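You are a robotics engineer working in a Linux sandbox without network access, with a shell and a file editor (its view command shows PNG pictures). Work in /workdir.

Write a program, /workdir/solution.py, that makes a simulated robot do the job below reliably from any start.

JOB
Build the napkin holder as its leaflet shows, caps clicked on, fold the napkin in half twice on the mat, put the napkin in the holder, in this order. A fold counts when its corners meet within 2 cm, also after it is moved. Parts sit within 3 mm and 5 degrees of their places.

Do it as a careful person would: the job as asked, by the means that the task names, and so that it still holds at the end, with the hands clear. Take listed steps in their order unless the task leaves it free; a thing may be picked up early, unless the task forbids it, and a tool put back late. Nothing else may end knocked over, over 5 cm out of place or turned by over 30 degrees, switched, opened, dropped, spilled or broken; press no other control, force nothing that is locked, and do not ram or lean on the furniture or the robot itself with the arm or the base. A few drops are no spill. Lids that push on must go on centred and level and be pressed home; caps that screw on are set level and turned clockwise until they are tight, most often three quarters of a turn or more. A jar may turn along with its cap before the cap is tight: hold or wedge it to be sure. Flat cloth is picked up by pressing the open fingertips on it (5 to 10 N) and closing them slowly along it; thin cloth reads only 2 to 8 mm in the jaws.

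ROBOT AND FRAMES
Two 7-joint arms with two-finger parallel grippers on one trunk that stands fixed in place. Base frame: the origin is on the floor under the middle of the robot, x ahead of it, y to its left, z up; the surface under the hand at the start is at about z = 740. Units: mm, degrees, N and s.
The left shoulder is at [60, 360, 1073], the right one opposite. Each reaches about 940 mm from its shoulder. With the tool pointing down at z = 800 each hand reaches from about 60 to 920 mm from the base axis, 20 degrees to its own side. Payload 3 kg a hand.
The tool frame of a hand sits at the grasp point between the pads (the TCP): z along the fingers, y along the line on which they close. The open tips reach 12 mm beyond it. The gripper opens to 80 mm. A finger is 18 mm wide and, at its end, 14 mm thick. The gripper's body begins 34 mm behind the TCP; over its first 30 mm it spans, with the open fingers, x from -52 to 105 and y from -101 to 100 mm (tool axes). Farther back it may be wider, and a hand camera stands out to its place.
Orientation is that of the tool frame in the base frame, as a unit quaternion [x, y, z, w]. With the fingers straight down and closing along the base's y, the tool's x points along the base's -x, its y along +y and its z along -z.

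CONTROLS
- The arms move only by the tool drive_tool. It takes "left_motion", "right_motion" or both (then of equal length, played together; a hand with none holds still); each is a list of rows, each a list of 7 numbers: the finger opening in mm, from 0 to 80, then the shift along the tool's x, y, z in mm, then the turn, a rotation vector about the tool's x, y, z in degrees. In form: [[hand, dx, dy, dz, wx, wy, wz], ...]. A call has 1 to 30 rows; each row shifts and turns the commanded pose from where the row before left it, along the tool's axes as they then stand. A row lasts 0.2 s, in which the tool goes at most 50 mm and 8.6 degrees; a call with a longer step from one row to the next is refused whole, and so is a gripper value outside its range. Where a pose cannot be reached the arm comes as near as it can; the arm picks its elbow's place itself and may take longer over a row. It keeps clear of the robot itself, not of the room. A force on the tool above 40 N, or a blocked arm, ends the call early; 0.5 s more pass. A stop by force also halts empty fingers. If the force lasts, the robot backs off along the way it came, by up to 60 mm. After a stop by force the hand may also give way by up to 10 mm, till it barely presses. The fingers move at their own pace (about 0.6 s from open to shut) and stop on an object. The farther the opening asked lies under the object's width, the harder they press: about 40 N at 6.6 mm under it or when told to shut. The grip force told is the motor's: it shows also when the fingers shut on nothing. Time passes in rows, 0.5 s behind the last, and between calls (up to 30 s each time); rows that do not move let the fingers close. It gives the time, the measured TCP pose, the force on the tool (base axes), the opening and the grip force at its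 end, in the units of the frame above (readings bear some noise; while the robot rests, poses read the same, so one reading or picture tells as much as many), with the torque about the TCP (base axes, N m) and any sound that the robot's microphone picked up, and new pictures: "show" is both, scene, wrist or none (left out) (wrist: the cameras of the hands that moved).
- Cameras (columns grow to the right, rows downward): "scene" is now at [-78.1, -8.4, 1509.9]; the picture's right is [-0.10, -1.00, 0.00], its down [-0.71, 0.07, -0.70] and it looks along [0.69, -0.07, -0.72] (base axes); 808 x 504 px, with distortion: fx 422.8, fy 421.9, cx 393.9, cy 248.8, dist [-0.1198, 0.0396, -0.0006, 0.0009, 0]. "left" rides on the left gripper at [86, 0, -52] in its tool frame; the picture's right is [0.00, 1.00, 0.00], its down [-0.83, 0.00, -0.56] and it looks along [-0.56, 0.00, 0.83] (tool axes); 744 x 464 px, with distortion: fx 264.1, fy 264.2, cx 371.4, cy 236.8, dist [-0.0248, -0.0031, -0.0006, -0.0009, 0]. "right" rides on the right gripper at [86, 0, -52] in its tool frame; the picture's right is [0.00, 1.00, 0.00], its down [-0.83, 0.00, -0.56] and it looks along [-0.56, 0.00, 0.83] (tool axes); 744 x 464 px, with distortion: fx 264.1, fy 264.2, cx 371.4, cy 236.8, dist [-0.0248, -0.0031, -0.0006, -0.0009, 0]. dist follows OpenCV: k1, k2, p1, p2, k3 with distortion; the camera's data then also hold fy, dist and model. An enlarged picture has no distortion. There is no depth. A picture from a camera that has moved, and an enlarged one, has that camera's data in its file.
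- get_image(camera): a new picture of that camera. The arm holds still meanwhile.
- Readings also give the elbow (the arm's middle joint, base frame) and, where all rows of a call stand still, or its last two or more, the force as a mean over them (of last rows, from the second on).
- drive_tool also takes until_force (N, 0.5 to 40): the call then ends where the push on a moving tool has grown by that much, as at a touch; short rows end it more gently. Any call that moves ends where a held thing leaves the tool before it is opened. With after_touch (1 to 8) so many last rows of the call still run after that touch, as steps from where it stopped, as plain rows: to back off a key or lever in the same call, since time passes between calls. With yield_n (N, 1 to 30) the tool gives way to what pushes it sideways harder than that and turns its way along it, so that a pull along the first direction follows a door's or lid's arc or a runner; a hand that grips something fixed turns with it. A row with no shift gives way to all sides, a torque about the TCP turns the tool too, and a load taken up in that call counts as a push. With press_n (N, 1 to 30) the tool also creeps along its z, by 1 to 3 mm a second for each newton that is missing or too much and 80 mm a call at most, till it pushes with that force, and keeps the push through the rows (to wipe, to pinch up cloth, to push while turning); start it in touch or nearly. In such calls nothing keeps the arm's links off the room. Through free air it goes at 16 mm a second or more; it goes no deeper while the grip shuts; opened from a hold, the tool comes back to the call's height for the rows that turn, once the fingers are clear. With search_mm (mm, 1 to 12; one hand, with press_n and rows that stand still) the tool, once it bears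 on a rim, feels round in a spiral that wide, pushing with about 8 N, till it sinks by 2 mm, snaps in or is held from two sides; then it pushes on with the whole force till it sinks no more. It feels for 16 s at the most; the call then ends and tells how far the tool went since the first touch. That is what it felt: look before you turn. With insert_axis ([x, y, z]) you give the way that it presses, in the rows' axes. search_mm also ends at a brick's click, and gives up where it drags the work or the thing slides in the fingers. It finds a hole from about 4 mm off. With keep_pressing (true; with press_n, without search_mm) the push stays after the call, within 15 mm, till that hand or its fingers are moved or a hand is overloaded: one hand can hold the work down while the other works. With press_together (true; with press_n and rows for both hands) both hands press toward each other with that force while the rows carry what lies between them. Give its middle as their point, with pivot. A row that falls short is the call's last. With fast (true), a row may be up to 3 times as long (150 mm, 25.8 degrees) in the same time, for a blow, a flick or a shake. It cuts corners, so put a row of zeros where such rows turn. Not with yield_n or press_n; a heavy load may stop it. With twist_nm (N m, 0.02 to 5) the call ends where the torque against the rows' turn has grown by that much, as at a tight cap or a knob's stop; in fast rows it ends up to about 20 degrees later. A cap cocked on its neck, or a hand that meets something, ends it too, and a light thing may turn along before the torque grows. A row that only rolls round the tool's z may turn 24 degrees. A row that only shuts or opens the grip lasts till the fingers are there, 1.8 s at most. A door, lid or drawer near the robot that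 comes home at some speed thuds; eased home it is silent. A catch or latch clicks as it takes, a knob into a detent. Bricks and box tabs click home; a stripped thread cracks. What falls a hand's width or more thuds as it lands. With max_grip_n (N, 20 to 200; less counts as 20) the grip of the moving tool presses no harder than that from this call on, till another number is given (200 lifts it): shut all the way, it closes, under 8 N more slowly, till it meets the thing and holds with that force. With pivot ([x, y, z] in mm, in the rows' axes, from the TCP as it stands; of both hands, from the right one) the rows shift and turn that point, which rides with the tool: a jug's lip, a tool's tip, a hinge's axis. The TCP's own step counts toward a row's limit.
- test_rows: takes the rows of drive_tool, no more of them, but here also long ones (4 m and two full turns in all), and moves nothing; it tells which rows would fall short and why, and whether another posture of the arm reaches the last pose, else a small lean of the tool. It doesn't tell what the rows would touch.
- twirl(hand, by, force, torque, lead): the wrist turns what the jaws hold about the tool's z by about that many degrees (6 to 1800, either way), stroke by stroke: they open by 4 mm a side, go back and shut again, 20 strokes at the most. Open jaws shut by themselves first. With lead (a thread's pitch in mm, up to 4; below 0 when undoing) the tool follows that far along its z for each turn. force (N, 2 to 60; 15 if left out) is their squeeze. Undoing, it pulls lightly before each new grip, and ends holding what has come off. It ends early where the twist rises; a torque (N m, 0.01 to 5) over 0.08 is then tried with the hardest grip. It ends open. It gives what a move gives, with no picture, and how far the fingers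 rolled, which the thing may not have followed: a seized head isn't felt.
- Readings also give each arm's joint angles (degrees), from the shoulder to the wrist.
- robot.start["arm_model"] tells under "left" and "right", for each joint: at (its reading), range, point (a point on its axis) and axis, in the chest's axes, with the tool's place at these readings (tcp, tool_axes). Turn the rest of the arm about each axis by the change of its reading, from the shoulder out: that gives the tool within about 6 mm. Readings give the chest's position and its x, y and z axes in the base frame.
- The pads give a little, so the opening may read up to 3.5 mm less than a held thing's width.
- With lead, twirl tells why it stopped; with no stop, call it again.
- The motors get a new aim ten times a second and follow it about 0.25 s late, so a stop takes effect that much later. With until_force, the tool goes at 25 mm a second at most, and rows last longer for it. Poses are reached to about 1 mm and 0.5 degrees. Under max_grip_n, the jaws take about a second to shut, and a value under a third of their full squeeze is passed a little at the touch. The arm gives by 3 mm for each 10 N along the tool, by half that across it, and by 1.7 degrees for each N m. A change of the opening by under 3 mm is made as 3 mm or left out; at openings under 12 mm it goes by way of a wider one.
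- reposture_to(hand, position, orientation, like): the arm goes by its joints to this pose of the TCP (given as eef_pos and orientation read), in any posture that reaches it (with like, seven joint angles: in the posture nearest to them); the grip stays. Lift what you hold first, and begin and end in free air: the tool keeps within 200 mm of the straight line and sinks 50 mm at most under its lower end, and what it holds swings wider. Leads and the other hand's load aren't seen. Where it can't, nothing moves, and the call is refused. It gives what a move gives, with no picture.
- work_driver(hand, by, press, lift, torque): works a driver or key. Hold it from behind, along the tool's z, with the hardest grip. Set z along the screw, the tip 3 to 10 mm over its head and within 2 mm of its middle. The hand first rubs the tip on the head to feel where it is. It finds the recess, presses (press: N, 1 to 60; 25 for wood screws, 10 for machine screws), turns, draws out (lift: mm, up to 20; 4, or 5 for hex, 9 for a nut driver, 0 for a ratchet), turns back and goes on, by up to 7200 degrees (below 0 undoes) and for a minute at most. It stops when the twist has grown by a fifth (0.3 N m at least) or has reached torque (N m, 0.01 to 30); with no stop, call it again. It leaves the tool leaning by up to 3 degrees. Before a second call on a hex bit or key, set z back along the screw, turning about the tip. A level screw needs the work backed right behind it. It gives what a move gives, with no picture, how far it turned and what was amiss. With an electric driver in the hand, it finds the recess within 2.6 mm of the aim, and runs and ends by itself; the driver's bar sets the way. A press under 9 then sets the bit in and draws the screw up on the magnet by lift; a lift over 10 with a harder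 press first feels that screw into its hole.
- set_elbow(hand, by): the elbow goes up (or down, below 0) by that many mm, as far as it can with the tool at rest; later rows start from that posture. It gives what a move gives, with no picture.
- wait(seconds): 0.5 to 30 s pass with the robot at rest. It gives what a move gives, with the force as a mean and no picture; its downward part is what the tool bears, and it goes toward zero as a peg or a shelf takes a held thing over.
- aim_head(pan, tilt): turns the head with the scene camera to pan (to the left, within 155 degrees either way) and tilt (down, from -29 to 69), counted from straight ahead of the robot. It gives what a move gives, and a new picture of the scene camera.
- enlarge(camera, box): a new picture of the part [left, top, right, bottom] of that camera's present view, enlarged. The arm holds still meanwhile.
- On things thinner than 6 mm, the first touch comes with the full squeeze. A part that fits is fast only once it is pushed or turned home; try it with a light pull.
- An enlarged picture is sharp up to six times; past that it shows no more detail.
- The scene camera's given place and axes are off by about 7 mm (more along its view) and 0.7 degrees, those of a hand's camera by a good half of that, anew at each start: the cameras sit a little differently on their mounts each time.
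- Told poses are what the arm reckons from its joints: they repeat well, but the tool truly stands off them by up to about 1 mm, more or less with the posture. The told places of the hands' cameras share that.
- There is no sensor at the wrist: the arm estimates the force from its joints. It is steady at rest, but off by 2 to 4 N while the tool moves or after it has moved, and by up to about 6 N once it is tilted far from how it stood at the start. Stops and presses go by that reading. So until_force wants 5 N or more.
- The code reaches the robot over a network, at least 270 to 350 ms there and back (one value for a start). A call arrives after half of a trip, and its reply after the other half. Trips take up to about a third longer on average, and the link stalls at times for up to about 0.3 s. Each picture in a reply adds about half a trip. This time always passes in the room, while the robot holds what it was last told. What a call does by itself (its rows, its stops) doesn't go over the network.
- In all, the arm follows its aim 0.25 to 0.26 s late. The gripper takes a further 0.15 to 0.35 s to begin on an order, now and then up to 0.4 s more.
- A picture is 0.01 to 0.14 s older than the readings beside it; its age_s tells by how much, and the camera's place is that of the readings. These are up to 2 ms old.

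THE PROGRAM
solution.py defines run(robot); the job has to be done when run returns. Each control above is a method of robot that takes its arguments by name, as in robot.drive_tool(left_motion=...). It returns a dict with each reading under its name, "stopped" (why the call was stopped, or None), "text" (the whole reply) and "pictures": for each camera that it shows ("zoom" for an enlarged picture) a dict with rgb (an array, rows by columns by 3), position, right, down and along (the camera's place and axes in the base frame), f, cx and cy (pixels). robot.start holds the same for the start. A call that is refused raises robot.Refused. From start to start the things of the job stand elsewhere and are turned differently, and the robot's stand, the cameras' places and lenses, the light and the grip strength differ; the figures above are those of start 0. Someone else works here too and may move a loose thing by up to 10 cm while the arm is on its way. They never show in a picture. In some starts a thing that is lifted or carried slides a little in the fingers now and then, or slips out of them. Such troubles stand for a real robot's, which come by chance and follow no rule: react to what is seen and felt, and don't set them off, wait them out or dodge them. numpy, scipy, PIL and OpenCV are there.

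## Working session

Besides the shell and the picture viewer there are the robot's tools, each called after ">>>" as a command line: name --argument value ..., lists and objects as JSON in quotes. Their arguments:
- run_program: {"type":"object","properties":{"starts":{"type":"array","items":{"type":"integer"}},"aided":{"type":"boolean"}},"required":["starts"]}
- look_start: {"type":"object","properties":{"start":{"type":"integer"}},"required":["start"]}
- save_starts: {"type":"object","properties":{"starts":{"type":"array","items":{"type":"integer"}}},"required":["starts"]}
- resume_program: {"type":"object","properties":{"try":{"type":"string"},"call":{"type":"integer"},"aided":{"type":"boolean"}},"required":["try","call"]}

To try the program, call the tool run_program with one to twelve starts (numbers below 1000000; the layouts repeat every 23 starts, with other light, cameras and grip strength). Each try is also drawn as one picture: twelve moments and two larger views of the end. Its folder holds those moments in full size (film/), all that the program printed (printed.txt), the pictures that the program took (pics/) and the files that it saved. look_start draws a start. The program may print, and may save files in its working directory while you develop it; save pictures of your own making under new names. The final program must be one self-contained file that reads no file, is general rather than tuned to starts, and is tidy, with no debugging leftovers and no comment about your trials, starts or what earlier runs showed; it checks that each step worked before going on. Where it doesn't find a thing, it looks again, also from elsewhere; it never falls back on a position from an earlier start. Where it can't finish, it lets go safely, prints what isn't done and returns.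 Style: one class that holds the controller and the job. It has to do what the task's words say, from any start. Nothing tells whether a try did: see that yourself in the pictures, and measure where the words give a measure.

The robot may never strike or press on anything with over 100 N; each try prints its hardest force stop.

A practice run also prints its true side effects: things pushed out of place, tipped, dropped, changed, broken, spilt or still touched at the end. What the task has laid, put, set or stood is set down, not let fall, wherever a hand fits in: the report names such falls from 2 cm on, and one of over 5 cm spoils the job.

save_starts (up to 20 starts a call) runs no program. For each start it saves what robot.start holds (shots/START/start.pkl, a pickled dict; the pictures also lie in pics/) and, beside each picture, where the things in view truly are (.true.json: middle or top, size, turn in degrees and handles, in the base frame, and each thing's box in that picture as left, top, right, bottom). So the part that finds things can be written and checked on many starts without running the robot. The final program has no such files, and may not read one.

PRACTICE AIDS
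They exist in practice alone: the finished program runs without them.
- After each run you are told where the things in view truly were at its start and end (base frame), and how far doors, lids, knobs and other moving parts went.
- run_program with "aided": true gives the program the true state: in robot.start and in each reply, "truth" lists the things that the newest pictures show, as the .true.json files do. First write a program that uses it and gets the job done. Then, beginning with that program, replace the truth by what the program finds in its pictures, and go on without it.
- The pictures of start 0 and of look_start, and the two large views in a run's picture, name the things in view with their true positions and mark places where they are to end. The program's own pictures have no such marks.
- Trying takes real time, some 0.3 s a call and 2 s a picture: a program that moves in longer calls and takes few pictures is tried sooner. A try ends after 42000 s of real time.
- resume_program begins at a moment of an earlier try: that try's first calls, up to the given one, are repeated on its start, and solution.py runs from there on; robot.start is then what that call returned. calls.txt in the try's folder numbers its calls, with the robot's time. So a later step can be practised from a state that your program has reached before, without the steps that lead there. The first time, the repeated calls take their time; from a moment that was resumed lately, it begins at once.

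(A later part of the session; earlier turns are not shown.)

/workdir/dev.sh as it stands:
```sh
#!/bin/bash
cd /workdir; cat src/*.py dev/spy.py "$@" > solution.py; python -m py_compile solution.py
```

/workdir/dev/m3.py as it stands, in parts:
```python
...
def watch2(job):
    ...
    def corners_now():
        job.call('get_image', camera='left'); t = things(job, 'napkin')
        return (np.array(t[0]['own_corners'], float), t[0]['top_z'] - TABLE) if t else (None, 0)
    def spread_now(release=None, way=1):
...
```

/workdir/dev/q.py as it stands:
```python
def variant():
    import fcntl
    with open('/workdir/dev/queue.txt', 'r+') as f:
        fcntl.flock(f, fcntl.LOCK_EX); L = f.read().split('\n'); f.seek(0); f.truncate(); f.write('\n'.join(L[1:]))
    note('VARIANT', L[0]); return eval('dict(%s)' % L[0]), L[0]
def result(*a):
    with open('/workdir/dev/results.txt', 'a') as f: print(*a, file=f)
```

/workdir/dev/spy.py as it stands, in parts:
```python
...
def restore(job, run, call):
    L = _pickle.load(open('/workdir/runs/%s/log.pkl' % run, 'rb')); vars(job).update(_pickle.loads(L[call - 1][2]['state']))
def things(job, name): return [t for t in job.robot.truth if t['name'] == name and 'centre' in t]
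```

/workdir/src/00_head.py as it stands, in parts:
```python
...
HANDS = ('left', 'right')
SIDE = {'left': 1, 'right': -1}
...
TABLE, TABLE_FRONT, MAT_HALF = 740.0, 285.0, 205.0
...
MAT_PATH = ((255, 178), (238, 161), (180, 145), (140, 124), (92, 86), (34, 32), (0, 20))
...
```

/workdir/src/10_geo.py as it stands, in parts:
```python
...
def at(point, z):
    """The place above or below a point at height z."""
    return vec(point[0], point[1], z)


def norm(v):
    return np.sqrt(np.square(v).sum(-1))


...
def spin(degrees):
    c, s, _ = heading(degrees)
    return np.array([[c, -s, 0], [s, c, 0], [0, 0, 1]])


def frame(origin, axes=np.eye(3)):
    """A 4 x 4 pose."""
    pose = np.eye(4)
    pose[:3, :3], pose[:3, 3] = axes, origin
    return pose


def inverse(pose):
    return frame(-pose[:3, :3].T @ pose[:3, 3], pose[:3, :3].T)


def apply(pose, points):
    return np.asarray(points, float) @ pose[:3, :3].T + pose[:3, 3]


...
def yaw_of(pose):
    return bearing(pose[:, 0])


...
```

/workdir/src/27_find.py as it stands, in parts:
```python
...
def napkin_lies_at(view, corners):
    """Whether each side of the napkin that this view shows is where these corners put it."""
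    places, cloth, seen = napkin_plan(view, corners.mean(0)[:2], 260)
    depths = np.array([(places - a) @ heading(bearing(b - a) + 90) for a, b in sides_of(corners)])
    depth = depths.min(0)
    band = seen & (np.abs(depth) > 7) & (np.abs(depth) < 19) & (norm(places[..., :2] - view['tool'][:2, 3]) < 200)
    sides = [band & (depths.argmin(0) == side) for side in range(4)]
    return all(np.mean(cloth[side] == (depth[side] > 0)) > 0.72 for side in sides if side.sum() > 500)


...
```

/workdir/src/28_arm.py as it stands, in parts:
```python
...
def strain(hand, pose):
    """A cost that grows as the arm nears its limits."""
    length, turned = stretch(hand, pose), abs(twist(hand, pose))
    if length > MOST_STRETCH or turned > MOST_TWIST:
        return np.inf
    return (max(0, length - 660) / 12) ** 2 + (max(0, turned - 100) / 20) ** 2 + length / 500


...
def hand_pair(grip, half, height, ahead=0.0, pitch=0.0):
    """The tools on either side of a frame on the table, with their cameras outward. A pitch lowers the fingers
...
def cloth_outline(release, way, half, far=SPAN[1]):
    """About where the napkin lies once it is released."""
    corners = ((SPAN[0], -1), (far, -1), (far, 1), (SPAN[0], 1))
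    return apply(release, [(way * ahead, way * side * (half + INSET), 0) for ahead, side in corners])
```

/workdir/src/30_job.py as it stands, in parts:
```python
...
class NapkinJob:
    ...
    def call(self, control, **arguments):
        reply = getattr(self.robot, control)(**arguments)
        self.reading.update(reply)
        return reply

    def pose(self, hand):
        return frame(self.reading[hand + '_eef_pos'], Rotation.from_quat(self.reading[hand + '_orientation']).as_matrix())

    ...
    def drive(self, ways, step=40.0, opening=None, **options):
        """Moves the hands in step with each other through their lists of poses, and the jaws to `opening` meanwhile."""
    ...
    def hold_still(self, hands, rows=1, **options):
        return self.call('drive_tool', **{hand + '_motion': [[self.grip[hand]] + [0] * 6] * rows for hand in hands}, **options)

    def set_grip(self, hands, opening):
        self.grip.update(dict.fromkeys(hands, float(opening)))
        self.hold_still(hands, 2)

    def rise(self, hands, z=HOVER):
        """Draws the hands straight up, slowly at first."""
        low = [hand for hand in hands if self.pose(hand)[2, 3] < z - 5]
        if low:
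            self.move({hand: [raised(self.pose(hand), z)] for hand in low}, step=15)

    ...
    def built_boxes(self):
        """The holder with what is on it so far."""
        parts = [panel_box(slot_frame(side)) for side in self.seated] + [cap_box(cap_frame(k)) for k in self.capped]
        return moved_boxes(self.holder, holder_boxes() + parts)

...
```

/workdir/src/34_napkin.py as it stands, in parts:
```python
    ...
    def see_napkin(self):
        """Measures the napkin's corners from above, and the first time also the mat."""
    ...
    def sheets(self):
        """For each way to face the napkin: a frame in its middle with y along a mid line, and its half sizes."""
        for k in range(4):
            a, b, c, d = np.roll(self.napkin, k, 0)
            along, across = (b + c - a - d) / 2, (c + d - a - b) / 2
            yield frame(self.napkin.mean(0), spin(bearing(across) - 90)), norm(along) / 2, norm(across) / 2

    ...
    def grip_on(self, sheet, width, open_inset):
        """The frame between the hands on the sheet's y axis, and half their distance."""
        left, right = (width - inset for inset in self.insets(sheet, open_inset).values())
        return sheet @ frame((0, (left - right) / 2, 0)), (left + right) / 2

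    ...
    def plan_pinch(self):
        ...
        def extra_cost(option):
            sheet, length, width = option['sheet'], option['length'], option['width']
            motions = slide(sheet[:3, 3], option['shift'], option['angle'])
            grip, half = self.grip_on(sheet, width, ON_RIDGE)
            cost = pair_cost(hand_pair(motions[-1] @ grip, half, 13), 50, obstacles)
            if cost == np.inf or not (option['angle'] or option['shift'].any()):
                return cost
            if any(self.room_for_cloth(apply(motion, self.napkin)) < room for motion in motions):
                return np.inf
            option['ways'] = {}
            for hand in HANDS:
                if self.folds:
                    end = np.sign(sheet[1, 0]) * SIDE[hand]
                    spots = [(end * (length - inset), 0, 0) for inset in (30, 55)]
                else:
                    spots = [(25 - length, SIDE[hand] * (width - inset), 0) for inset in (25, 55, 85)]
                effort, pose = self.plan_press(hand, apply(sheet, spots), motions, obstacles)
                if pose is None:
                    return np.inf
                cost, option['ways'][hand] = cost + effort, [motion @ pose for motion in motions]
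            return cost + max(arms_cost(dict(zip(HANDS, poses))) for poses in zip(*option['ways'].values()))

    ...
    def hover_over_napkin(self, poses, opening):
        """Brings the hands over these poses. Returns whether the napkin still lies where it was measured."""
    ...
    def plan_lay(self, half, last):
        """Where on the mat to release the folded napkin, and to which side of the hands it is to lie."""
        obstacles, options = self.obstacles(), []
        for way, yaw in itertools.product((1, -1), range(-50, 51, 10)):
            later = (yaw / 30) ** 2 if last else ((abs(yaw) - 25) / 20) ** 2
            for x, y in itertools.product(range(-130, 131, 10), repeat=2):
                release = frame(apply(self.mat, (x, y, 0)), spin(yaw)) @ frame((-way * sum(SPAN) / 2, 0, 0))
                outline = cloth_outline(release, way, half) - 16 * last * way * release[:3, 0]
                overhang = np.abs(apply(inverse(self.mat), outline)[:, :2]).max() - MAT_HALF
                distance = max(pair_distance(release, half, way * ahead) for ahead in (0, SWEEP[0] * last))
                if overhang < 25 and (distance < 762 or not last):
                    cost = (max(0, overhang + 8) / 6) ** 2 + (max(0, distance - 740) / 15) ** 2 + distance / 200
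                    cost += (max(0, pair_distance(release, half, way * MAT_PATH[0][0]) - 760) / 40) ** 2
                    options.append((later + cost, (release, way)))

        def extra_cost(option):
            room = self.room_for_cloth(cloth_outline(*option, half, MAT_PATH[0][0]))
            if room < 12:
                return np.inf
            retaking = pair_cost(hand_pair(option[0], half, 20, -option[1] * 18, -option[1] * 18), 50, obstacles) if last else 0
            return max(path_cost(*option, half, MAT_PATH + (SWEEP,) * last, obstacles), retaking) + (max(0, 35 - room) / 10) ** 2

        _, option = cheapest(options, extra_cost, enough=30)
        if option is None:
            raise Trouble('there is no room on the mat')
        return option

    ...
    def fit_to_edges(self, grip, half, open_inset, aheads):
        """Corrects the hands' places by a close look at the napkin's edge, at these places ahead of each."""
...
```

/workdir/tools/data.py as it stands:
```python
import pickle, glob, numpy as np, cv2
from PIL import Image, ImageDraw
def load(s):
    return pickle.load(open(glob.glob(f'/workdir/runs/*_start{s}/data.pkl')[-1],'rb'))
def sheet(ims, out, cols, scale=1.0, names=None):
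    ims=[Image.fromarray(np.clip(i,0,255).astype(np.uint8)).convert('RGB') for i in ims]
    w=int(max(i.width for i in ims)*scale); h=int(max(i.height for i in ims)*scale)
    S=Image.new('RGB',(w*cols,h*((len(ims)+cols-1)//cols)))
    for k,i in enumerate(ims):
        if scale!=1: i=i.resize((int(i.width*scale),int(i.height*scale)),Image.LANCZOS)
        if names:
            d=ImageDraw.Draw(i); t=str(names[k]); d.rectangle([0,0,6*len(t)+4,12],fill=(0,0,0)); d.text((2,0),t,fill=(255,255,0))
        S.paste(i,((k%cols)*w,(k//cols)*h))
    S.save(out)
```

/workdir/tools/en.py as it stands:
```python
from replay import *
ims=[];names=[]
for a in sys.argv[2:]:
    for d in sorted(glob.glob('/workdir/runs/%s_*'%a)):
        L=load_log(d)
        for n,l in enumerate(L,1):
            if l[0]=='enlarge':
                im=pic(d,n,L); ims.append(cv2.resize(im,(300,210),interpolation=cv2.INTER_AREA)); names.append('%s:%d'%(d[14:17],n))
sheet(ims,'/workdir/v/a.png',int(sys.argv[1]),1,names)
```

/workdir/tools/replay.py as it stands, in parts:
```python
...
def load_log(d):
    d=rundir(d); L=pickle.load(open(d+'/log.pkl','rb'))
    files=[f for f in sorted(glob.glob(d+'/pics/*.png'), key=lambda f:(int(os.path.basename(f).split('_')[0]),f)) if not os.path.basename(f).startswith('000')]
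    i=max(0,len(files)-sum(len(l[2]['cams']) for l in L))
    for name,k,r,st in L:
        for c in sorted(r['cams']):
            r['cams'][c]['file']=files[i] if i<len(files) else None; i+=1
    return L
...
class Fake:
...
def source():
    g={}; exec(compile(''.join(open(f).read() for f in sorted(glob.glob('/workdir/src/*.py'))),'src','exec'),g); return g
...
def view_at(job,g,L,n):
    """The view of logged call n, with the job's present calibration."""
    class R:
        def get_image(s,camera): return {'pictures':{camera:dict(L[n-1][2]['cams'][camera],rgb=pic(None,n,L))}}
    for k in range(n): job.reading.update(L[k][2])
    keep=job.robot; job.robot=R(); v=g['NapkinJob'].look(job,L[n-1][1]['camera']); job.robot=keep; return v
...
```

View /workdir/runs/171_start95/film.png

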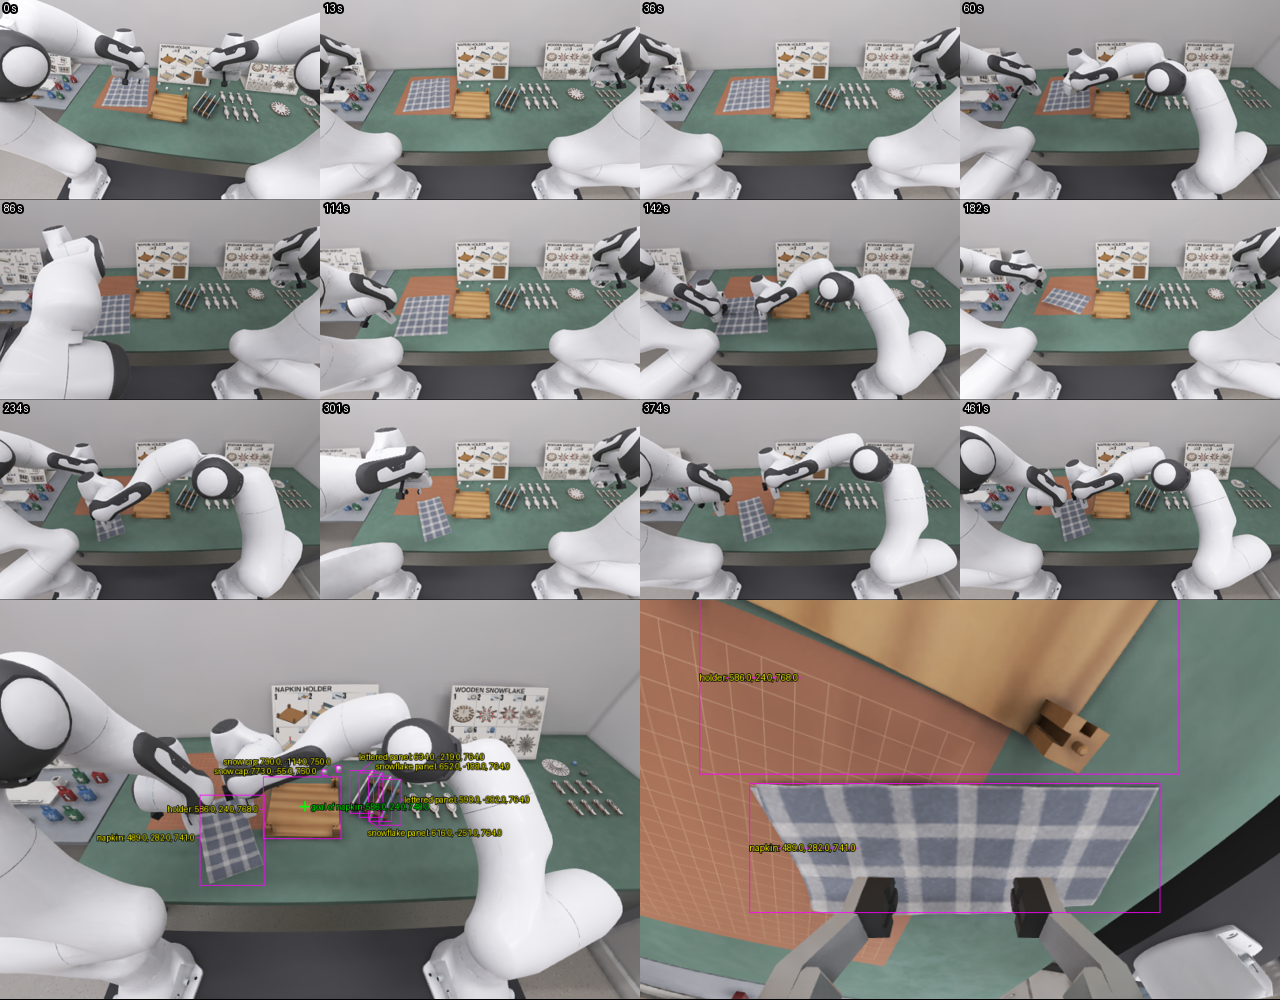

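```bash
cd /workdir/tools; cat > rd.py <<'EOF'
from replay import *
def readings(L):
    R=[];cur={}
    for l in L: cur=dict(cur,**l[2]); R.append(cur)
    return R
def job_at(d,n,g=None):
    """A job with the state and readings after call n."""
    g=g or source(); L=load_log(d); job=g['NapkinJob'](Fake(d,0)); vars(job).update(pickle.loads(L[n-1][2]['state']))
    for k in range(n): job.reading.update(L[k][2])
    return job,g,L
EOF
python - <<'EOF'
from rd import *
for s in (92,94,96,97,98,99):
    d='/workdir/runs/171_start%d'%s; L=load_log(d); R=readings(L); out=[]
    for n,l in enumerate(L,1):
        r=R[n-1]
        if l[0]=='drive_tool' and 'left_motion' in l[1] and l[1]['left_motion'][-1][0]<=2 and 'right_motion' in l[1]:
            if R[n-2]['left_eef_pos'][2]<770: out.append('#%d %.1f/%.1f f%.0f/%.0f'%(n,r['left_width'],r['right_width'],r['left_finger_force'],r['right_finger_force']))
    print(s,' | '.join(out))
d='/workdir/runs/171_start95'; L=load_log(d); R=readings(L)
for n in (34,35,36,39,40,41,42,43): r=R[n-1]; print(n,r['left_joint angles'],r['left_elbow'],r['right_joint angles'],r['right_elbow'])
st=pickle.load(open(d+'/start.pkl','rb')); print([j['range'] for j in st['arm_model']['left']['joints']] if 'joints' in st['arm_model']['left'] else st['arm_model']['left'])
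ns=[n for n,l in enumerate(L,1) if l[0]=='get_image' and 'hover_over_napkin' in l[3]]; print(ns)
n=ns[-1]; job,g,L=job_at(d,n); ims=[]
for n in (n-1,n):
    hand=L[n-1][1].get('camera'); 
    if not hand: continue
    v=view_at(job,g,L,n); other='left' if hand=='right' else 'right'
    v=g['masked'](v,g['grown'](job.built_boxes()+g['moved_boxes'](job.pose(other),g['hand_boxes'](50)),5))
    print(hand,g['napkin_lies_at'](v,job.napkin)); im=v['rgb'].copy(); im[v['covered']>0.5]//=2
    cv2.polylines(im,[g['project'](v,np.concatenate([np.linspace(a,b,20) for a,b in g['sides_of'](job.napkin)])).clip(-2000,2000).astype(np.int32)],False,(255,0,0)); ims.append(im)
sheet(ims,'/workdir/v/a.png',2,0.8,[1,2])
EOF
```

```text
92 #44 2.2/2.2 f12/7 | #45 2.2/2.2 f11/7 | #87 4.5/3.8 f13/10 | #88 4.5/3.8 f13/9 | #115 2.2/2.6 f41/41 | #116 2.2/2.2 f41/41
94 #31 2.1/2.1 f39/39 | #32 2.1/2.1 f39/39 | #74 4.5/2.4 f13/39 | #75 4.5/2.4 f12/38 | #101 2.4/3.5 f39/8 | #102 2.4/3.1 f39/8
96 #44 2.0/2.0 f32/32 | #45 2.0/2.0 f32/32 | #88 4.6/4.1 f10/12 | #89 4.6/4.1 f10/11 | #116 3.1/4.2 f32/10 | #117 4.1/4.1 f11/10
97 #33 2.0/2.0 f38/38 | #34 2.0/2.0 f38/38 | #76 4.6/2.3 f12/38 | #77 4.6/2.3 f12/38 | #103 11.9/2.3 f31/38 | #104 11.9/2.3 f30/38
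98 #44 2.2/2.4 f16/10 | #45 2.2/2.4 f16/10 | #87 4.4/4.1 f15/11 | #88 4.4/4.1 f16/11 | #114 3.7/4.1 f15/12 | #115 3.7/3.9 f15/11
99 #44 2.0/2.0 f31/28 | #45 2.0/2.0 f31/28 | #88 3.9/3.5 f16/11 | #89 3.9/3.5 f16/12 | #116 1.2/3.5 f0/11 | #117 1.2/2.7 f0/6
34 [-61.9, -29.0, 50.2, 168.8, 38.3, 37.4, -77.4] [65.0, 235.9, 1375.1] [20.9, 33.3, 41.4, 108.5, -28.7, 49.2, -42.8] [251.1, -229.2, 1303.0]
35 [-21.6, -21.5, 0.2, 171.2, 0.8, 30.4, -51.8] [23.9, 345.0, 1397.1] [20.8, 33.3, 41.4, 108.6, -28.7, 49.1, -42.8] [251.1, -229.2, 1303.0]
36 [-20.4, -9.4, 1.2, 171.6, 1.1, 18.2, -50.4] [89.1, 369.0, 1397.9] [24.8, 39.2, 37.6, 106.5, -32.6, 45.7, -40.0] [266.0, -209.0, 1276.9]
39 [-19.5, 16.7, -0.6, 167.3, -2.4, -4.0, -47.9] [220.0, 417.9, 1352.0] [29.8, 49.4, 30.8, 103.2, -38.7, 38.4, -37.1] [287.1, -180.8, 1224.8]
40 [-19.5, 17.2, -0.7, 167.3, -2.4, -4.5, -47.9] [222.1, 419.0, 1350.1] [30.0, 49.9, 30.6, 102.9, -38.8, 38.3, -37.1] [288.1, -179.8, 1222.0]
41 [-23.0, 17.5, -0.8, 166.0, -4.0, -3.6, -49.9] [220.0, 429.1, 1349.1] [31.9, 51.8, 30.6, 98.9, -38.3, 40.3, -37.1] [286.0, -169.9, 1212.9]
42 [-22.9, 17.6, -0.9, 165.9, -4.0, -3.6, -49.9] [220.0, 429.1, 1349.1] [31.9, 51.8, 30.6, 99.0, -38.2, 40.2, -37.2] [286.0, -169.9, 1212.9]
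43 [-25.4, -20.1, 3.3, 170.1, 2.3, 29.9, -54.3] [34.1, 341.9, 1397.9] [25.6, 36.5, 39.4, 102.5, -28.8, 51.6, -42.4] [252.8, -209.0, 1289.0]
{'at': [8.29, -7.57, 6.06, 137.58, 1.05, 49.87, 13.64], 'range': [[-164.0, 164.0], [-99.0, 99.0], [-164.0, 164.0], [6.0, 174.0], [-164.0, 164.0], [-33.0, 179.0], [-209.0, 119.0]], 'point': [[60.0, 360.0, 0.0], [60.0, 360.0, 0.0], [18.8, 366.0, 313.2], [98.0, 345.6, 324.1], [434.9, 262.4, 140.1], [434.9, 262.4, 140.1], [520.6, 241.6, 33.2]], 'axis': [[0.0, 0.0, -1.0], [0.1442, 0.9895, 0.0], [0.1303, -0.019, -0.9913], [0.247, 0.9689, 0.0139], [-0.7439, 0.1804, 0.6435], [0.2356, 0.9718, -0.0001], [-0.0013, 0.0004, 1.0]], 'slides': [False, False, False, False, False, False, False], 'tcp': [520.7, 241.6, -66.8], 'tool_axes': [[-1.0, -0.0003, -0.0013], [-0.0003, 1.0, -0.0004], [0.0013, -0.0004, -1.0]]}
[24, 25, 37, 38, 50, 51, 75, 76, 88, 89, 100, 101, 109, 110, 118, 119, 127, 128, 137, 138, 146, 147, 154, 155, 162, 163, 170, 171, 179, 180]
left True
right False
```

View /workdir/v/a.png

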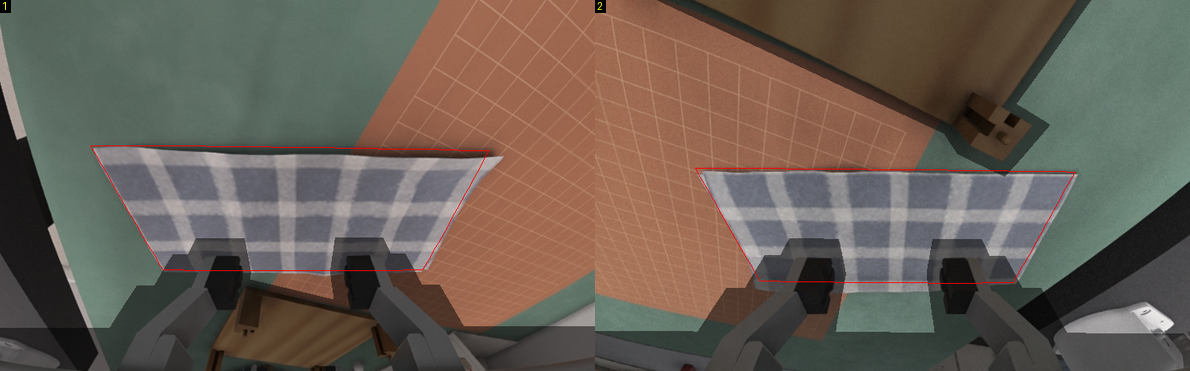

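```bash
cd /workdir && cat > tools/ed.py <<'EOF'
def sub(path, old, new, count=1):
    path = '/workdir/' + path; s = open(path).read(); assert s.count(old) >= 1, (path, old); open(path, 'w').write(s.replace(old, new, count))
def between(path, a, b, new):
    path = '/workdir/' + path; s = open(path).read(); i = s.index(a); j = s.index(b, i) if b else len(s); open(path, 'w').write(s[:i] + new + s[j:])
EOF
cd tools && python - <<'EOF'
from ed import *
sub('src/27_find.py', '''    band = seen & (np.abs(depth) > 7) & (np.abs(depth) < 19) & (norm(places[..., :2] - view['tool'][:2, 3]) < 200)
''', '''    local = apply(inverse(frame(at(view['tool'][:3, 3], TABLE), spin(yaw_of(view['tool'])))), places)
    band = seen & (np.abs(depth) > 7) & (np.abs(depth) < 19) & (norm(local) < 200) & (local[..., 0] > -90)
''')
sub('src/27_find.py', "Whether each side of the napkin that this view shows is where these corners put it.", "Whether each side of the napkin that lies near a hand's camera is where these corners put it.")
sub('src/28_arm.py', "    return (max(0, length - 660) / 12) ** 2 + (max(0, turned - 100) / 20) ** 2 + length / 500",
 "    return (max(0, length - 660, 320 - length) / 12) ** 2 + (max(0, turned - 100) / 20) ** 2 + length / 500")
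sub('src/34_napkin.py', "spots = [(25 - length, SIDE[hand] * (width - inset), 0) for inset in (25, 55, 85)]",
 "spots = [(back - length, SIDE[hand] * (width - inset), 0) for back in (25, 65) for inset in (25, 55, 85)]")
sub('src/34_napkin.py', "if overhang < 25 and (distance < 762 or not last):", "if overhang < 25 and (distance < 800 or not last):")
EOF
cd ..; cat > dev/z1.py <<'EOF'
ST = {92: 104, 94: 90, 96: 105, 97: 92, 98: 104, 99: 105}
I = lambda a: str(np.round(a).astype(int).tolist()).replace(' ', '')
def corners(job, g=np.eye(4)):
    job.call('get_image', camera='left'); t = things(job, 'napkin')
    if not t: job.call('get_image', camera='right'); t = things(job, 'napkin')
    if not t: job.call('get_image', camera='scene'); t = things(job, 'napkin')
    t = t[0]; job.top = t['top_z'] - TABLE; return apply(inverse(g), np.array(t['own_corners'], float))
def spread(Z): return max(norm(a - b) for a in Z for b in Z)
G = frame((480, 200, TABLE))
def poses_of(job, g, half, z, a=0, p=0):
    P = hand_pair(g, half, z, a, p); return {h: P[h] for h in job.dev}
def pair(job, g, half, path, step=12, **k):
    return job.drive({h: [poses_of(job, g, half, z, a, *p)[h] for a, z, *p in path] for h in job.dev}, step=step, **k)
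def WF(job): return '/'.join('%.1f,%d' % (job.width(h), job.reading[h + '_finger_force']) for h in job.order if h in job.dev)
def rep(job, out, G=G):
    Z = corners(job, G); out += ['e%d' % spread(Z), 't%d' % job.top]; return Z
def lay(job, out, grip, half, zr=20):
    pair(job, grip, half, [(0, 110), (0, 205)], 15); job.hold_still(job.dev, 5); H = job.pose(job.dev[0])[2, 3] - corners(job)[:, 2]; out.append('H' + I(H))
    job.call('get_image', camera='scene')
    pair(job, G, half, [(255, 205), MAT_PATH[0]], 18); job.hold_still(job.dev, 3); pair(job, G, half, list(MAT_PATH[1:-1]) + [(0, zr)])
    job.set_grip(job.dev, 46); rep(job, out); pair(job, G, half, [(0, 19), (-40, 19)], 5); job.rise(job.dev, 870); Z = rep(job, out); out += [I(Z[:, 0]), I(Z[:, 1] - Z[:, 1].mean())]
    job.open_side = G[:3, :3] @ grip[:3, :3].T @ job.open_side; job.crease = -G[:3, 0]; job.napkin = cloth_outline(G, 1, 70)
def take(job, out, op=50, c=12, z0=25, z1=18, p=18, fi=2, one=None, mid=12, clamp=2, zr=20, fwd=0):
    job.see_napkin()
    sheet, length, width = max((s for s in job.sheets() if s[0][0, 0] > 0), key=lambda s: abs(s[0][:3, 0] @ job.crease))
    way = -np.sign(sheet[:3, 0] @ job.crease); at_crease = sheet @ frame((-way * (length - c), 0, 0))
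    job.order = sorted(HANDS, key=lambda h: -SIDE[h] * sheet[:3, 1] @ job.open_side)
    if one is None:
        job.dev = list(HANDS); grip, half = job.grip_on(at_crease, width, fi); job.hover_over_napkin(hand_pair(grip, half, 0), op)
        grip, half = job.fit_to_edges(grip, half, fi, [way * 32])
    else:
        job.dev = ['left']; half = 0; grip = at_crease @ frame((0, SIDE[job.order[0]] * one, 0)); job.hover_over_napkin(poses_of(job, grip, 0, 0), op)
    shot = lambda: job.call('enlarge', camera=job.order[0] if one is None else 'left', box=[282, 265, 462, 395])
    pair(job, grip, half, [(0, z0 + 20, -way * p), (0, z0 + 3, -way * p)], 12); pair(job, grip, half, [(0, z0, -way * p)], 5)
    r = pair(job, grip, half, [(way * fwd + 0.01, z1, -way * p)], max(np.hypot(z1 - z0, fwd), 0.02) / 8.2, opening=mid)
    if r['stopped']: out.append('stop')
    job.set_grip(job.dev, clamp); out.append(WF(job)); shot(); grip = grip @ frame((way * fwd, 0, 0))
    if all(job.reading[h + '_finger_force'] > 3 and 1.5 < job.width(h) < 7 for h in job.dev) and way > 0: lay(job, out, grip, half, zr)
    else:
        job.set_grip(job.dev, 46); pair(job, grip, half, [(0, 19), (-40 * way, 19)], 5); job.rise(job.dev, 870); out.append('FAIL'); rep(job, out)
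def main(job):
    v, name = variant(); restore(job, '171_start%d' % v['s'], ST[v['s']]); lines = [str(v['s'])]
    try:
        for t in v['t']:
            out = [str(t).replace("'", '').replace(': ', '=').replace(' ', '')]; lines.append(out); take(job, out, **t); lines[-1] = ' '.join(out)
    finally: result('\n  '.join(map(str, lines)))
EOF
./dev.sh dev/q.py dev/z1.py; : > dev/results.txt; cat > dev/queue.txt <<'EOF'
s=97,t=[dict(fi=12),dict(fi=8),dict(fi=12,c=16),dict(fi=2),dict(fi=12,z1=16,p=10,z0=23),dict(fi=17),dict(one=0),dict(one=0)]
EOF
```

```text
(no output)
```

>>> resume_program --try "runs/171_start97" --call 92 --aided true

```text
start 97: the program ran to its end; ended at 451 s after 118 calls; force stops 3, the hardest at 60 N; side effects: none; picture: runs/172_start97/film.png
truly, at the start (base frame, mm): holder middle [647.0, -97.0, 768.0], turned -84.0 degrees; snowflake panel middle [649.0, -290.0, 764.0], turned -9.0 degrees; lettered panel middle [643.0, -326.0, 764.0], turned -9.0 degrees; snowflake panel middle [638.0, -361.0, 764.0], turned -9.0 degrees; lettered panel middle [632.0, -397.0, 764.0], turned -9.0 degrees; snow cap middle [814.0, -24.0, 750.0], turned -109.0 degrees; snow cap middle [816.0, 42.0, 750.0], turned -106.0 degrees; snow cap middle [813.0, -125.0, 750.0], turned -93.0 degrees; snow cap middle [798.0, -356.0, 750.0], turned 149.0 degrees; napkin middle [652.0, 278.0, 741.0], its own corners [[496.0, 456.0, 741.0], [472.0, 123.0, 741.0], [808.0, 105.0, 741.0], [831.0, 424.0, 741.0]], 98% lying open; mat top [710.0, 260.0, 740.0], turned 90.0 degrees; holder top [647.0, -97.0, 748.0], turned 96.0 degrees; panel rest middle [640.0, -344.0, 748.0], turned -99.0 degrees; long snowflake arm middle [585.0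, -472.0, 746.0], turned -3.0 degrees; long snowflake arm middle [735.0, -472.0, 746.0], turned 3.0 degrees; long snowflake arm middle [585.0, -538.0, 746.0], turned 1.0 degrees
truly, at the end (base frame, mm): holder middle [647.0, -97.0, 768.0], turned -84.0 degrees; snowflake panel middle [649.0, -290.0, 764.0], turned -9.0 degrees; lettered panel middle [643.0, -326.0, 764.0], turned -9.0 degrees; snowflake panel middle [638.0, -361.0, 764.0], turned -9.0 degrees; lettered panel middle [632.0, -397.0, 764.0], turned -9.0 degrees; snow cap middle [814.0, -24.0, 750.0], turned -109.0 degrees; snow cap middle [813.0, -125.0, 750.0], turned -93.0 degrees; snow cap middle [798.0, -356.0, 750.0], turned 149.0 degrees; napkin middle [441.0, 272.0, 742.0], its own corners [[523.0, 352.0, 743.0], [524.0, 343.0, 741.0], [531.0, 337.0, 742.0], [529.0, 342.0, 742.0]], 28% lying open; mat top [710.0, 260.0, 740.0], turned 90.0 degrees; holder top [647.0, -97.0, 748.0], turned 96.0 degrees
", line 1740, in main
    out = [str(t).replace("'", '').replace(': ', '=').replace(' ', '')]; lines.append(out); take(job, out, **t); lines[-1] = ' '.join(out)
                                                                                            ~~~~^^^^^^^^^^^^^^^
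  File "solution.py", line 1735, in take
    job.set_grip(job.dev, 46); pair(job, grip, half, [(0, 19), (-40 * way, 19)], 5); job.rise(job.dev, 870); out.append('FAIL'); rep(job, out)
                                                                                     ~~~~~~~~^^^^^^^^^^^^^^
  File "solution.py", line 903, in rise
    self.move({hand: [raised(self.pose(hand), z)] for hand in low}, step=15)
    ~~~~~~~~~^^^^^^^^^^^^^^^^^^^^^^^^^^^^^^^^^^^^^^^^^^^^^^^^^^^^^^^^^^^^^^^
  File "solution.py", line 881, in move
    raise Trouble('a hand fell short of its goal')
<run_path>.Trouble: a hand fell short of its goal

calls 118 time 451
```

```bash
cd /workdir && cat dev/results.txt; cd tools; python en.py 4 172
```

```text
97
  {fi=12} 12.2,37/3.8,5 FAIL e17 t20
  {fi=8} 2.3,0/3.8,7 FAIL e17 t20
  {fi=12,c=16} 1.2,0/3.8,7 FAIL e18 t20
  {fi=2} 1.2,0/2.3,38 FAIL e17 t20
  {fi=12,z1=16,p=10,z0=23} 1.7,0/3.8,9 FAIL e17 t20
  ['{fi=17}', '1.2,0/4.1,7']
```

View /workdir/v/a.png

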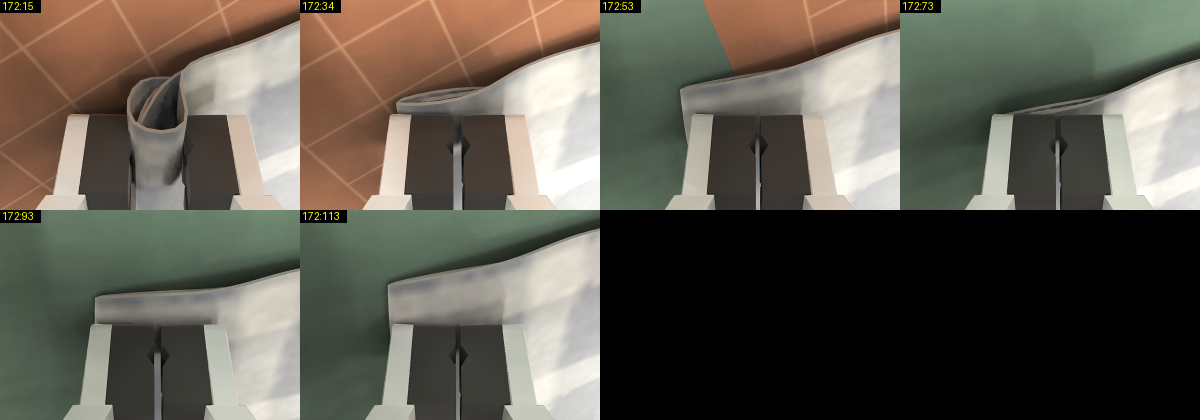

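```bash
cd /workdir/tools && python - <<'EOF'
from rd import *
L=load_log('/workdir/runs/172_start97'); R=readings(L)
for n,l in enumerate(L,1):
    if l[2].get('stopped') and 'left the' not in l[2]['stopped']:
        r=R[n-1]; print(n,l[3][-2:],l[2]['stopped'][:110]); print('   before',R[n-2]['left_eef_pos'],R[n-2]['left_joint angles'],R[n-2]['right_eef_pos']); print('   after ',r['left_eef_pos'],r['left_joint angles'],r['left_contact_force'],r['right_eef_pos'],r['right_joint angles'])
EOF
```

```text
74 ['set_grip', 'hold_still'] stopped in row 2 (left hand): the force on the tool passed its limit at 54 N (the readings are from after the 
   before [434.8, 341.7, 758.1] [6.7, 26.5, -7.3, 163.6, -11.4, -28.4, -86.4] [414.3, 191.5, 758.7]
   after  [434.9, 341.2, 764.0] [6.5, 24.5, -7.1, 163.9, -11.9, -25.8, -86.1] [-1.3, 1.4, 4.0] [417.3, 191.5, 763.7] [37.0, 47.8, 24.0, 100.9, -58.1, 40.0, 18.4]
94 ['set_grip', 'hold_still'] stopped in row 2 (left hand): the force on the tool passed its limit at 60 N (the readings are from after the 
   before [412.5, 338.1, 756.5] [5.7, 21.9, -5.6, 164.7, -12.3, -16.7, -84.3] [395.6, 197.3, 756.9]
   after  [411.9, 337.8, 760.4] [5.3, 20.5, -5.4, 164.9, -12.6, -15.0, -84.1] [-3.0, 1.3, -0.5] [397.5, 197.5, 758.7] [33.2, 49.5, 28.5, 101.1, -50.9, 39.0, 10.3]
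114 ['set_grip', 'hold_still'] stopped in row 2 (left hand): the force on the tool passed its limit at 53 N (the readings are from after the 
   before [391.1, 337.6, 758.0] [-66.9, 33.4, 49.1, 155.0, -133.5, 21.2, 11.6] [377.9, 202.9, 758.1]
   after  [390.5, 337.6, 764.0] [-66.0, 31.0, 48.8, 155.2, -130.2, 19.1, 9.4] [-1.1, 3.5, 3.0] [382.7, 202.6, 763.5] [40.7, 46.5, 22.9, 102.9, -58.1, 38.9, 19.8]
```

```bash
cd /workdir/tools && python - <<'EOF'
from ed import *
between('dev/z1.py', "    pair(job, grip, half, [(0, z0 + 20, -way * p)", "def main(job)", '''    low = lambda w: 12 * np.cos(np.radians(p)) + (w / 2 + 14) * np.sin(np.radians(p)) + gap
    z0, z1 = low(op), low(mid)
    pair(job, grip, half, [(0, z0 + 20, -way * p), (0, z0 + 5, -way * p)], 12); pair(job, grip, half, [(0, z0 + 3 * bool(press), -way * p)], 3)
    if press:
        job.hold_still(job.dev, 4, press_n=press, keep_pressing=True)
        rows = [[float(w)] + [0] * 6 for w in np.pad(np.linspace(op, mid, 1 + round((op - mid) / 4.2)), (2, 1), 'edge')]
        r = job.call('drive_tool', **{h + '_motion': rows for h in job.dev}, press_n=press, keep_pressing=True); job.grip.update(dict.fromkeys(job.dev, float(mid)))
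    else: r = pair(job, grip, half, [(way * fwd + 0.01, z1 + 0.02, -way * p)], max(np.hypot(z1 - z0, fwd), 0.022) / 8.2, opening=mid) if p else job.call('drive_tool', **{h + '_motion': [[float(w)] + [0] * 6 for w in np.linspace(op, mid, 9)] for h in job.dev})
    job.grip.update(dict.fromkeys(job.dev, float(mid)))
    if r['stopped']: out.append('stop')
    shot()
    if up: pair(job, grip, half, [(0, up, -way * p2)], 3)
    job.set_grip(job.dev, clamp); out.append(WF(job)); shot(); grip = grip @ frame((way * fwd, 0, 0))
    if all(job.reading[h + '_finger_force'] > 3 and 1.5 < job.width(h) < 7 for h in job.dev) and way > 0: lay(job, out, grip, half, zr)
    else:
        pair(job, grip, half, [(0, 21)], 5); job.set_grip(job.dev, 46); pair(job, grip, half, [(0, 21), (-40 * way, 21)], 5); job.rise(job.dev, 870); out.append('FAIL'); rep(job, out)
''')
sub('dev/z1.py', "op=50, c=12, z0=25, z1=18, p=18, fi=2, one=None, mid=12, clamp=2, zr=20, fwd=0", "op=50, c=12, gap=0.8, p=18, fi=2, one=None, mid=12, clamp=2, zr=20, fwd=0, press=0, up=0, p2=0")
sub('dev/z1.py', "G = frame((480, 200, TABLE))", "G = frame((520, 170, TABLE))")
EOF
cd ..; ./dev.sh dev/q.py dev/z1.py; : > dev/results.txt; cat > dev/queue.txt <<'EOF'
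s=97,t=[dict(fi=12),dict(p=8),dict(p=0,press=5,op=40,c=6,mid=16,up=18),dict(p=0,gap=2),dict(p=8,fi=8),dict(p=0,press=5,op=40,c=6,mid=16,up=18,fi=8)]
s=99,t=[dict(p=8),dict(p=0,press=5,op=40,c=6,mid=16,up=18),dict(p=0,gap=2),dict(p=8,fi=8),dict(p=0,press=5,op=40,c=6,mid=16,up=18,fi=8),dict(p=8,one=0)]
EOF
```

```text
(no output)
```

>>> resume_program --try "runs/171_start97" --call 92 --aided true

```text
start 97: the program ran to its end; ended at 416 s after 104 calls; force stops 0; side effects: none; picture: runs/173_start97/film.png
truly, at the start (base frame, mm): holder middle [647.0, -97.0, 768.0], turned -84.0 degrees; snowflake panel middle [649.0, -290.0, 764.0], turned -9.0 degrees; lettered panel middle [643.0, -326.0, 764.0], turned -9.0 degrees; snowflake panel middle [638.0, -361.0, 764.0], turned -9.0 degrees; lettered panel middle [632.0, -397.0, 764.0], turned -9.0 degrees; snow cap middle [814.0, -24.0, 750.0], turned -109.0 degrees; snow cap middle [816.0, 42.0, 750.0], turned -106.0 degrees; snow cap middle [813.0, -125.0, 750.0], turned -93.0 degrees; snow cap middle [798.0, -356.0, 750.0], turned 149.0 degrees; napkin middle [652.0, 278.0, 741.0], its own corners [[496.0, 456.0, 741.0], [472.0, 123.0, 741.0], [808.0, 105.0, 741.0], [831.0, 424.0, 741.0]], 98% lying open; mat top [710.0, 260.0, 740.0], turned 90.0 degrees; holder top [647.0, -97.0, 748.0], turned 96.0 degrees; panel rest middle [640.0, -344.0, 748.0], turned -99.0 degrees; long snowflake arm middle [585.0, -472.0, 746.0], turned -3.0 degrees; long snowflake arm middle [735.0, -472.0, 746.0], turned 3.0 degrees; long snowflake arm middle [585.0, -538.0, 746.0], turned 1.0 degrees
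truly, at the end (base frame, mm): holder middle [647.0, -97.0, 768.0], turned -84.0 degrees; snowflake panel middle [649.0, -290.0, 764.0], turned -9.0 degrees; lettered panel middle [643.0, -326.0, 764.0], turned -9.0 degrees; snowflake panel middle [638.0, -361.0, 764.0], turned -9.0 degrees; lettered panel middle [632.0, -397.0, 764.0], turned -9.0 degrees; snow cap middle [814.0, -24.0, 750.0], turned -109.0 degrees; snow cap middle [816.0, 42.0, 750.0], turned -106.0 degrees; snow cap middle [813.0, -125.0, 750.0], turned -93.0 degrees; snow cap middle [798.0, -356.0, 750.0], turned 149.0 degrees; napkin middle [573.0, 108.0, 754.0], its own corners [[648.0, 90.0, 743.0], [656.0, 65.0, 742.0], [657.0, 98.0, 741.0], [650.0, 107.0, 741.0]], 15% lying open; mat top [710.0, 260.0, 740.0], turned 90.0 degrees; holder top [647.0, -97.0, 748.0], turned 96.0 degrees; panel rest middle [640.0, -344.0, 748.0], turned -99.0 degrees
ut = [str(t).replace("'", '').replace(': ', '=').replace(' ', '')]; lines.append(out); take(job, out, **t); lines[-1] = ' '.join(out)
                                                                                            ~~~~^^^^^^^^^^^^^^^
  File "solution.py", line 1724, in take
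    job.dev = list(HANDS); grip, half = job.grip_on(at_crease, width, fi); job.hover_over_napkin(hand_pair(grip, half, 0), op)
                                                                           ~~~~~~~~~~~~~~~~~~~~~^^^^^^^^^^^^^^^^^^^^^^^^^^^^^^
  File "solution.py", line 1457, in hover_over_napkin
    self.move({hand: [raised(pose, HOVER + 15)] for hand, pose in poses.items()})
    ~~~~~~~~~^^^^^^^^^^^^^^^^^^^^^^^^^^^^^^^^^^^^^^^^^^^^^^^^^^^^^^^^^^^^^^^^^^^^
  File "solution.py", line 881, in move
    raise Trouble('a hand fell short of its goal')
<run_path>.Trouble: a hand fell short of its goal

calls 104 time 415
```

>>> resume_program --try "runs/171_start99" --call 105 --aided true

```text
start 99: the program ran to its end; ended at 548 s after 141 calls; force stops 0; side effects: none; picture: runs/174_start99/film.png
truly, at the start (base frame, mm): holder middle [559.0, -68.0, 768.0], turned -177.0 degrees; snowflake panel middle [578.0, -290.0, 764.0], turned -8.0 degrees; lettered panel middle [573.0, -326.0, 764.0], turned -8.0 degrees; snowflake panel middle [568.0, -362.0, 764.0], turned -8.0 degrees; lettered panel middle [563.0, -397.0, 764.0], turned -8.0 degrees; snow cap middle [795.0, -30.0, 750.0], turned -82.0 degrees; snow cap middle [732.0, -6.0, 750.0], turned 103.0 degrees; snow cap middle [762.0, 37.0, 750.0], turned -117.0 degrees; snow cap middle [811.0, 38.0, 750.0], turned -51.0 degrees; napkin middle [687.0, 306.0, 741.0], its own corners [[485.0, 430.0, 741.0], [561.0, 105.0, 741.0], [887.0, 188.0, 741.0], [814.0, 498.0, 741.0]], 98% lying open; mat top [710.0, 260.0, 740.0], turned 90.0 degrees; holder top [559.0, -68.0, 748.0], turned 3.0 degrees; panel rest middle [571.0, -344.0, 748.0], turned -98.0 degrees; long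 snowflake arm middle [585.0, -472.0, 746.0], turned -3.0 degrees
truly, at the end (base frame, mm): holder middle [559.0, -68.0, 768.0], turned -177.0 degrees; snowflake panel middle [578.0, -290.0, 764.0], turned -8.0 degrees; lettered panel middle [573.0, -326.0, 764.0], turned -8.0 degrees; snowflake panel middle [568.0, -362.0, 764.0], turned -8.0 degrees; lettered panel middle [563.0, -397.0, 764.0], turned -8.0 degrees; snow cap middle [795.0, -30.0, 750.0], turned -82.0 degrees; snow cap middle [732.0, -6.0, 750.0], turned 103.0 degrees; snow cap middle [762.0, 37.0, 750.0], turned -117.0 degrees; snow cap middle [811.0, 38.0, 750.0], turned -51.0 degrees; napkin middle [572.0, 143.0, 747.0], its own corners [[636.0, 228.0, 742.0], [652.0, 206.0, 741.0], [678.0, 132.0, 756.0], [662.0, 95.0, 748.0]], 31% lying open; holder top [559.0, -68.0, 748.0], turned 3.0 degrees; long snowflake arm middle [585.0, -670.0, 746.0], turned 3.0 degrees; long snowflake arm middle [585.0, -604.0, 746.0], turned -2.0 degrees; long snowflake arm middle [585.0, -538.0, 746.0], turned 1.0 degrees; long snowflake arm middle [585.0, -472.0, 746.0], turned -3.0 degrees; long snowflake arm middle [735.0, -670.0, 746.0], turned -1.0 degrees
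calls 141 time 547
```

```bash
cd /workdir && cat dev/results.txt; cd tools; python en.py 6 173 174
```

```text
97
  {fi=12} 12.5,30/3.5,9 FAIL e18 t21
  {p=8} 2.3,3/3.5,11 FAIL e41 t18
  {p=0,press=5,op=40,c=6,mid=16,up=18} 2.3,1/3.5,9 FAIL e42 t18
  {p=0,gap=2} stop 4.1,13/4.6,13 H[93,93,92,92] e44 t54 e42 t45 [128,136,137,130] [0,-25,8,17]
  ['{p=8,fi=8}']
99
  {p=8} 12.1,0/2.3,42 FAIL e12 t30
  {p=0,press=5,op=40,c=6,mid=16,up=18} 2.0,0/2.3,20 FAIL e18 t20
  {p=0,gap=2} 2.3,2/2.3,30 FAIL e34 t20
  {p=8,fi=8} 2.3,4/3.5,12 H[148,183,204,203] e109 t40 e110 t32 [131,164,181,174] [50,40,-37,-52]
  {p=0,press=5,op=40,c=6,mid=16,up=18,fi=8} 2.0,3/2.3,22 H[159,195,203,198] e128 t42 e124 t44 [129,140,159,149] [59,36,-31,-64]
  {p=8,one=0} 2.0,2 FAIL e135 t38
```

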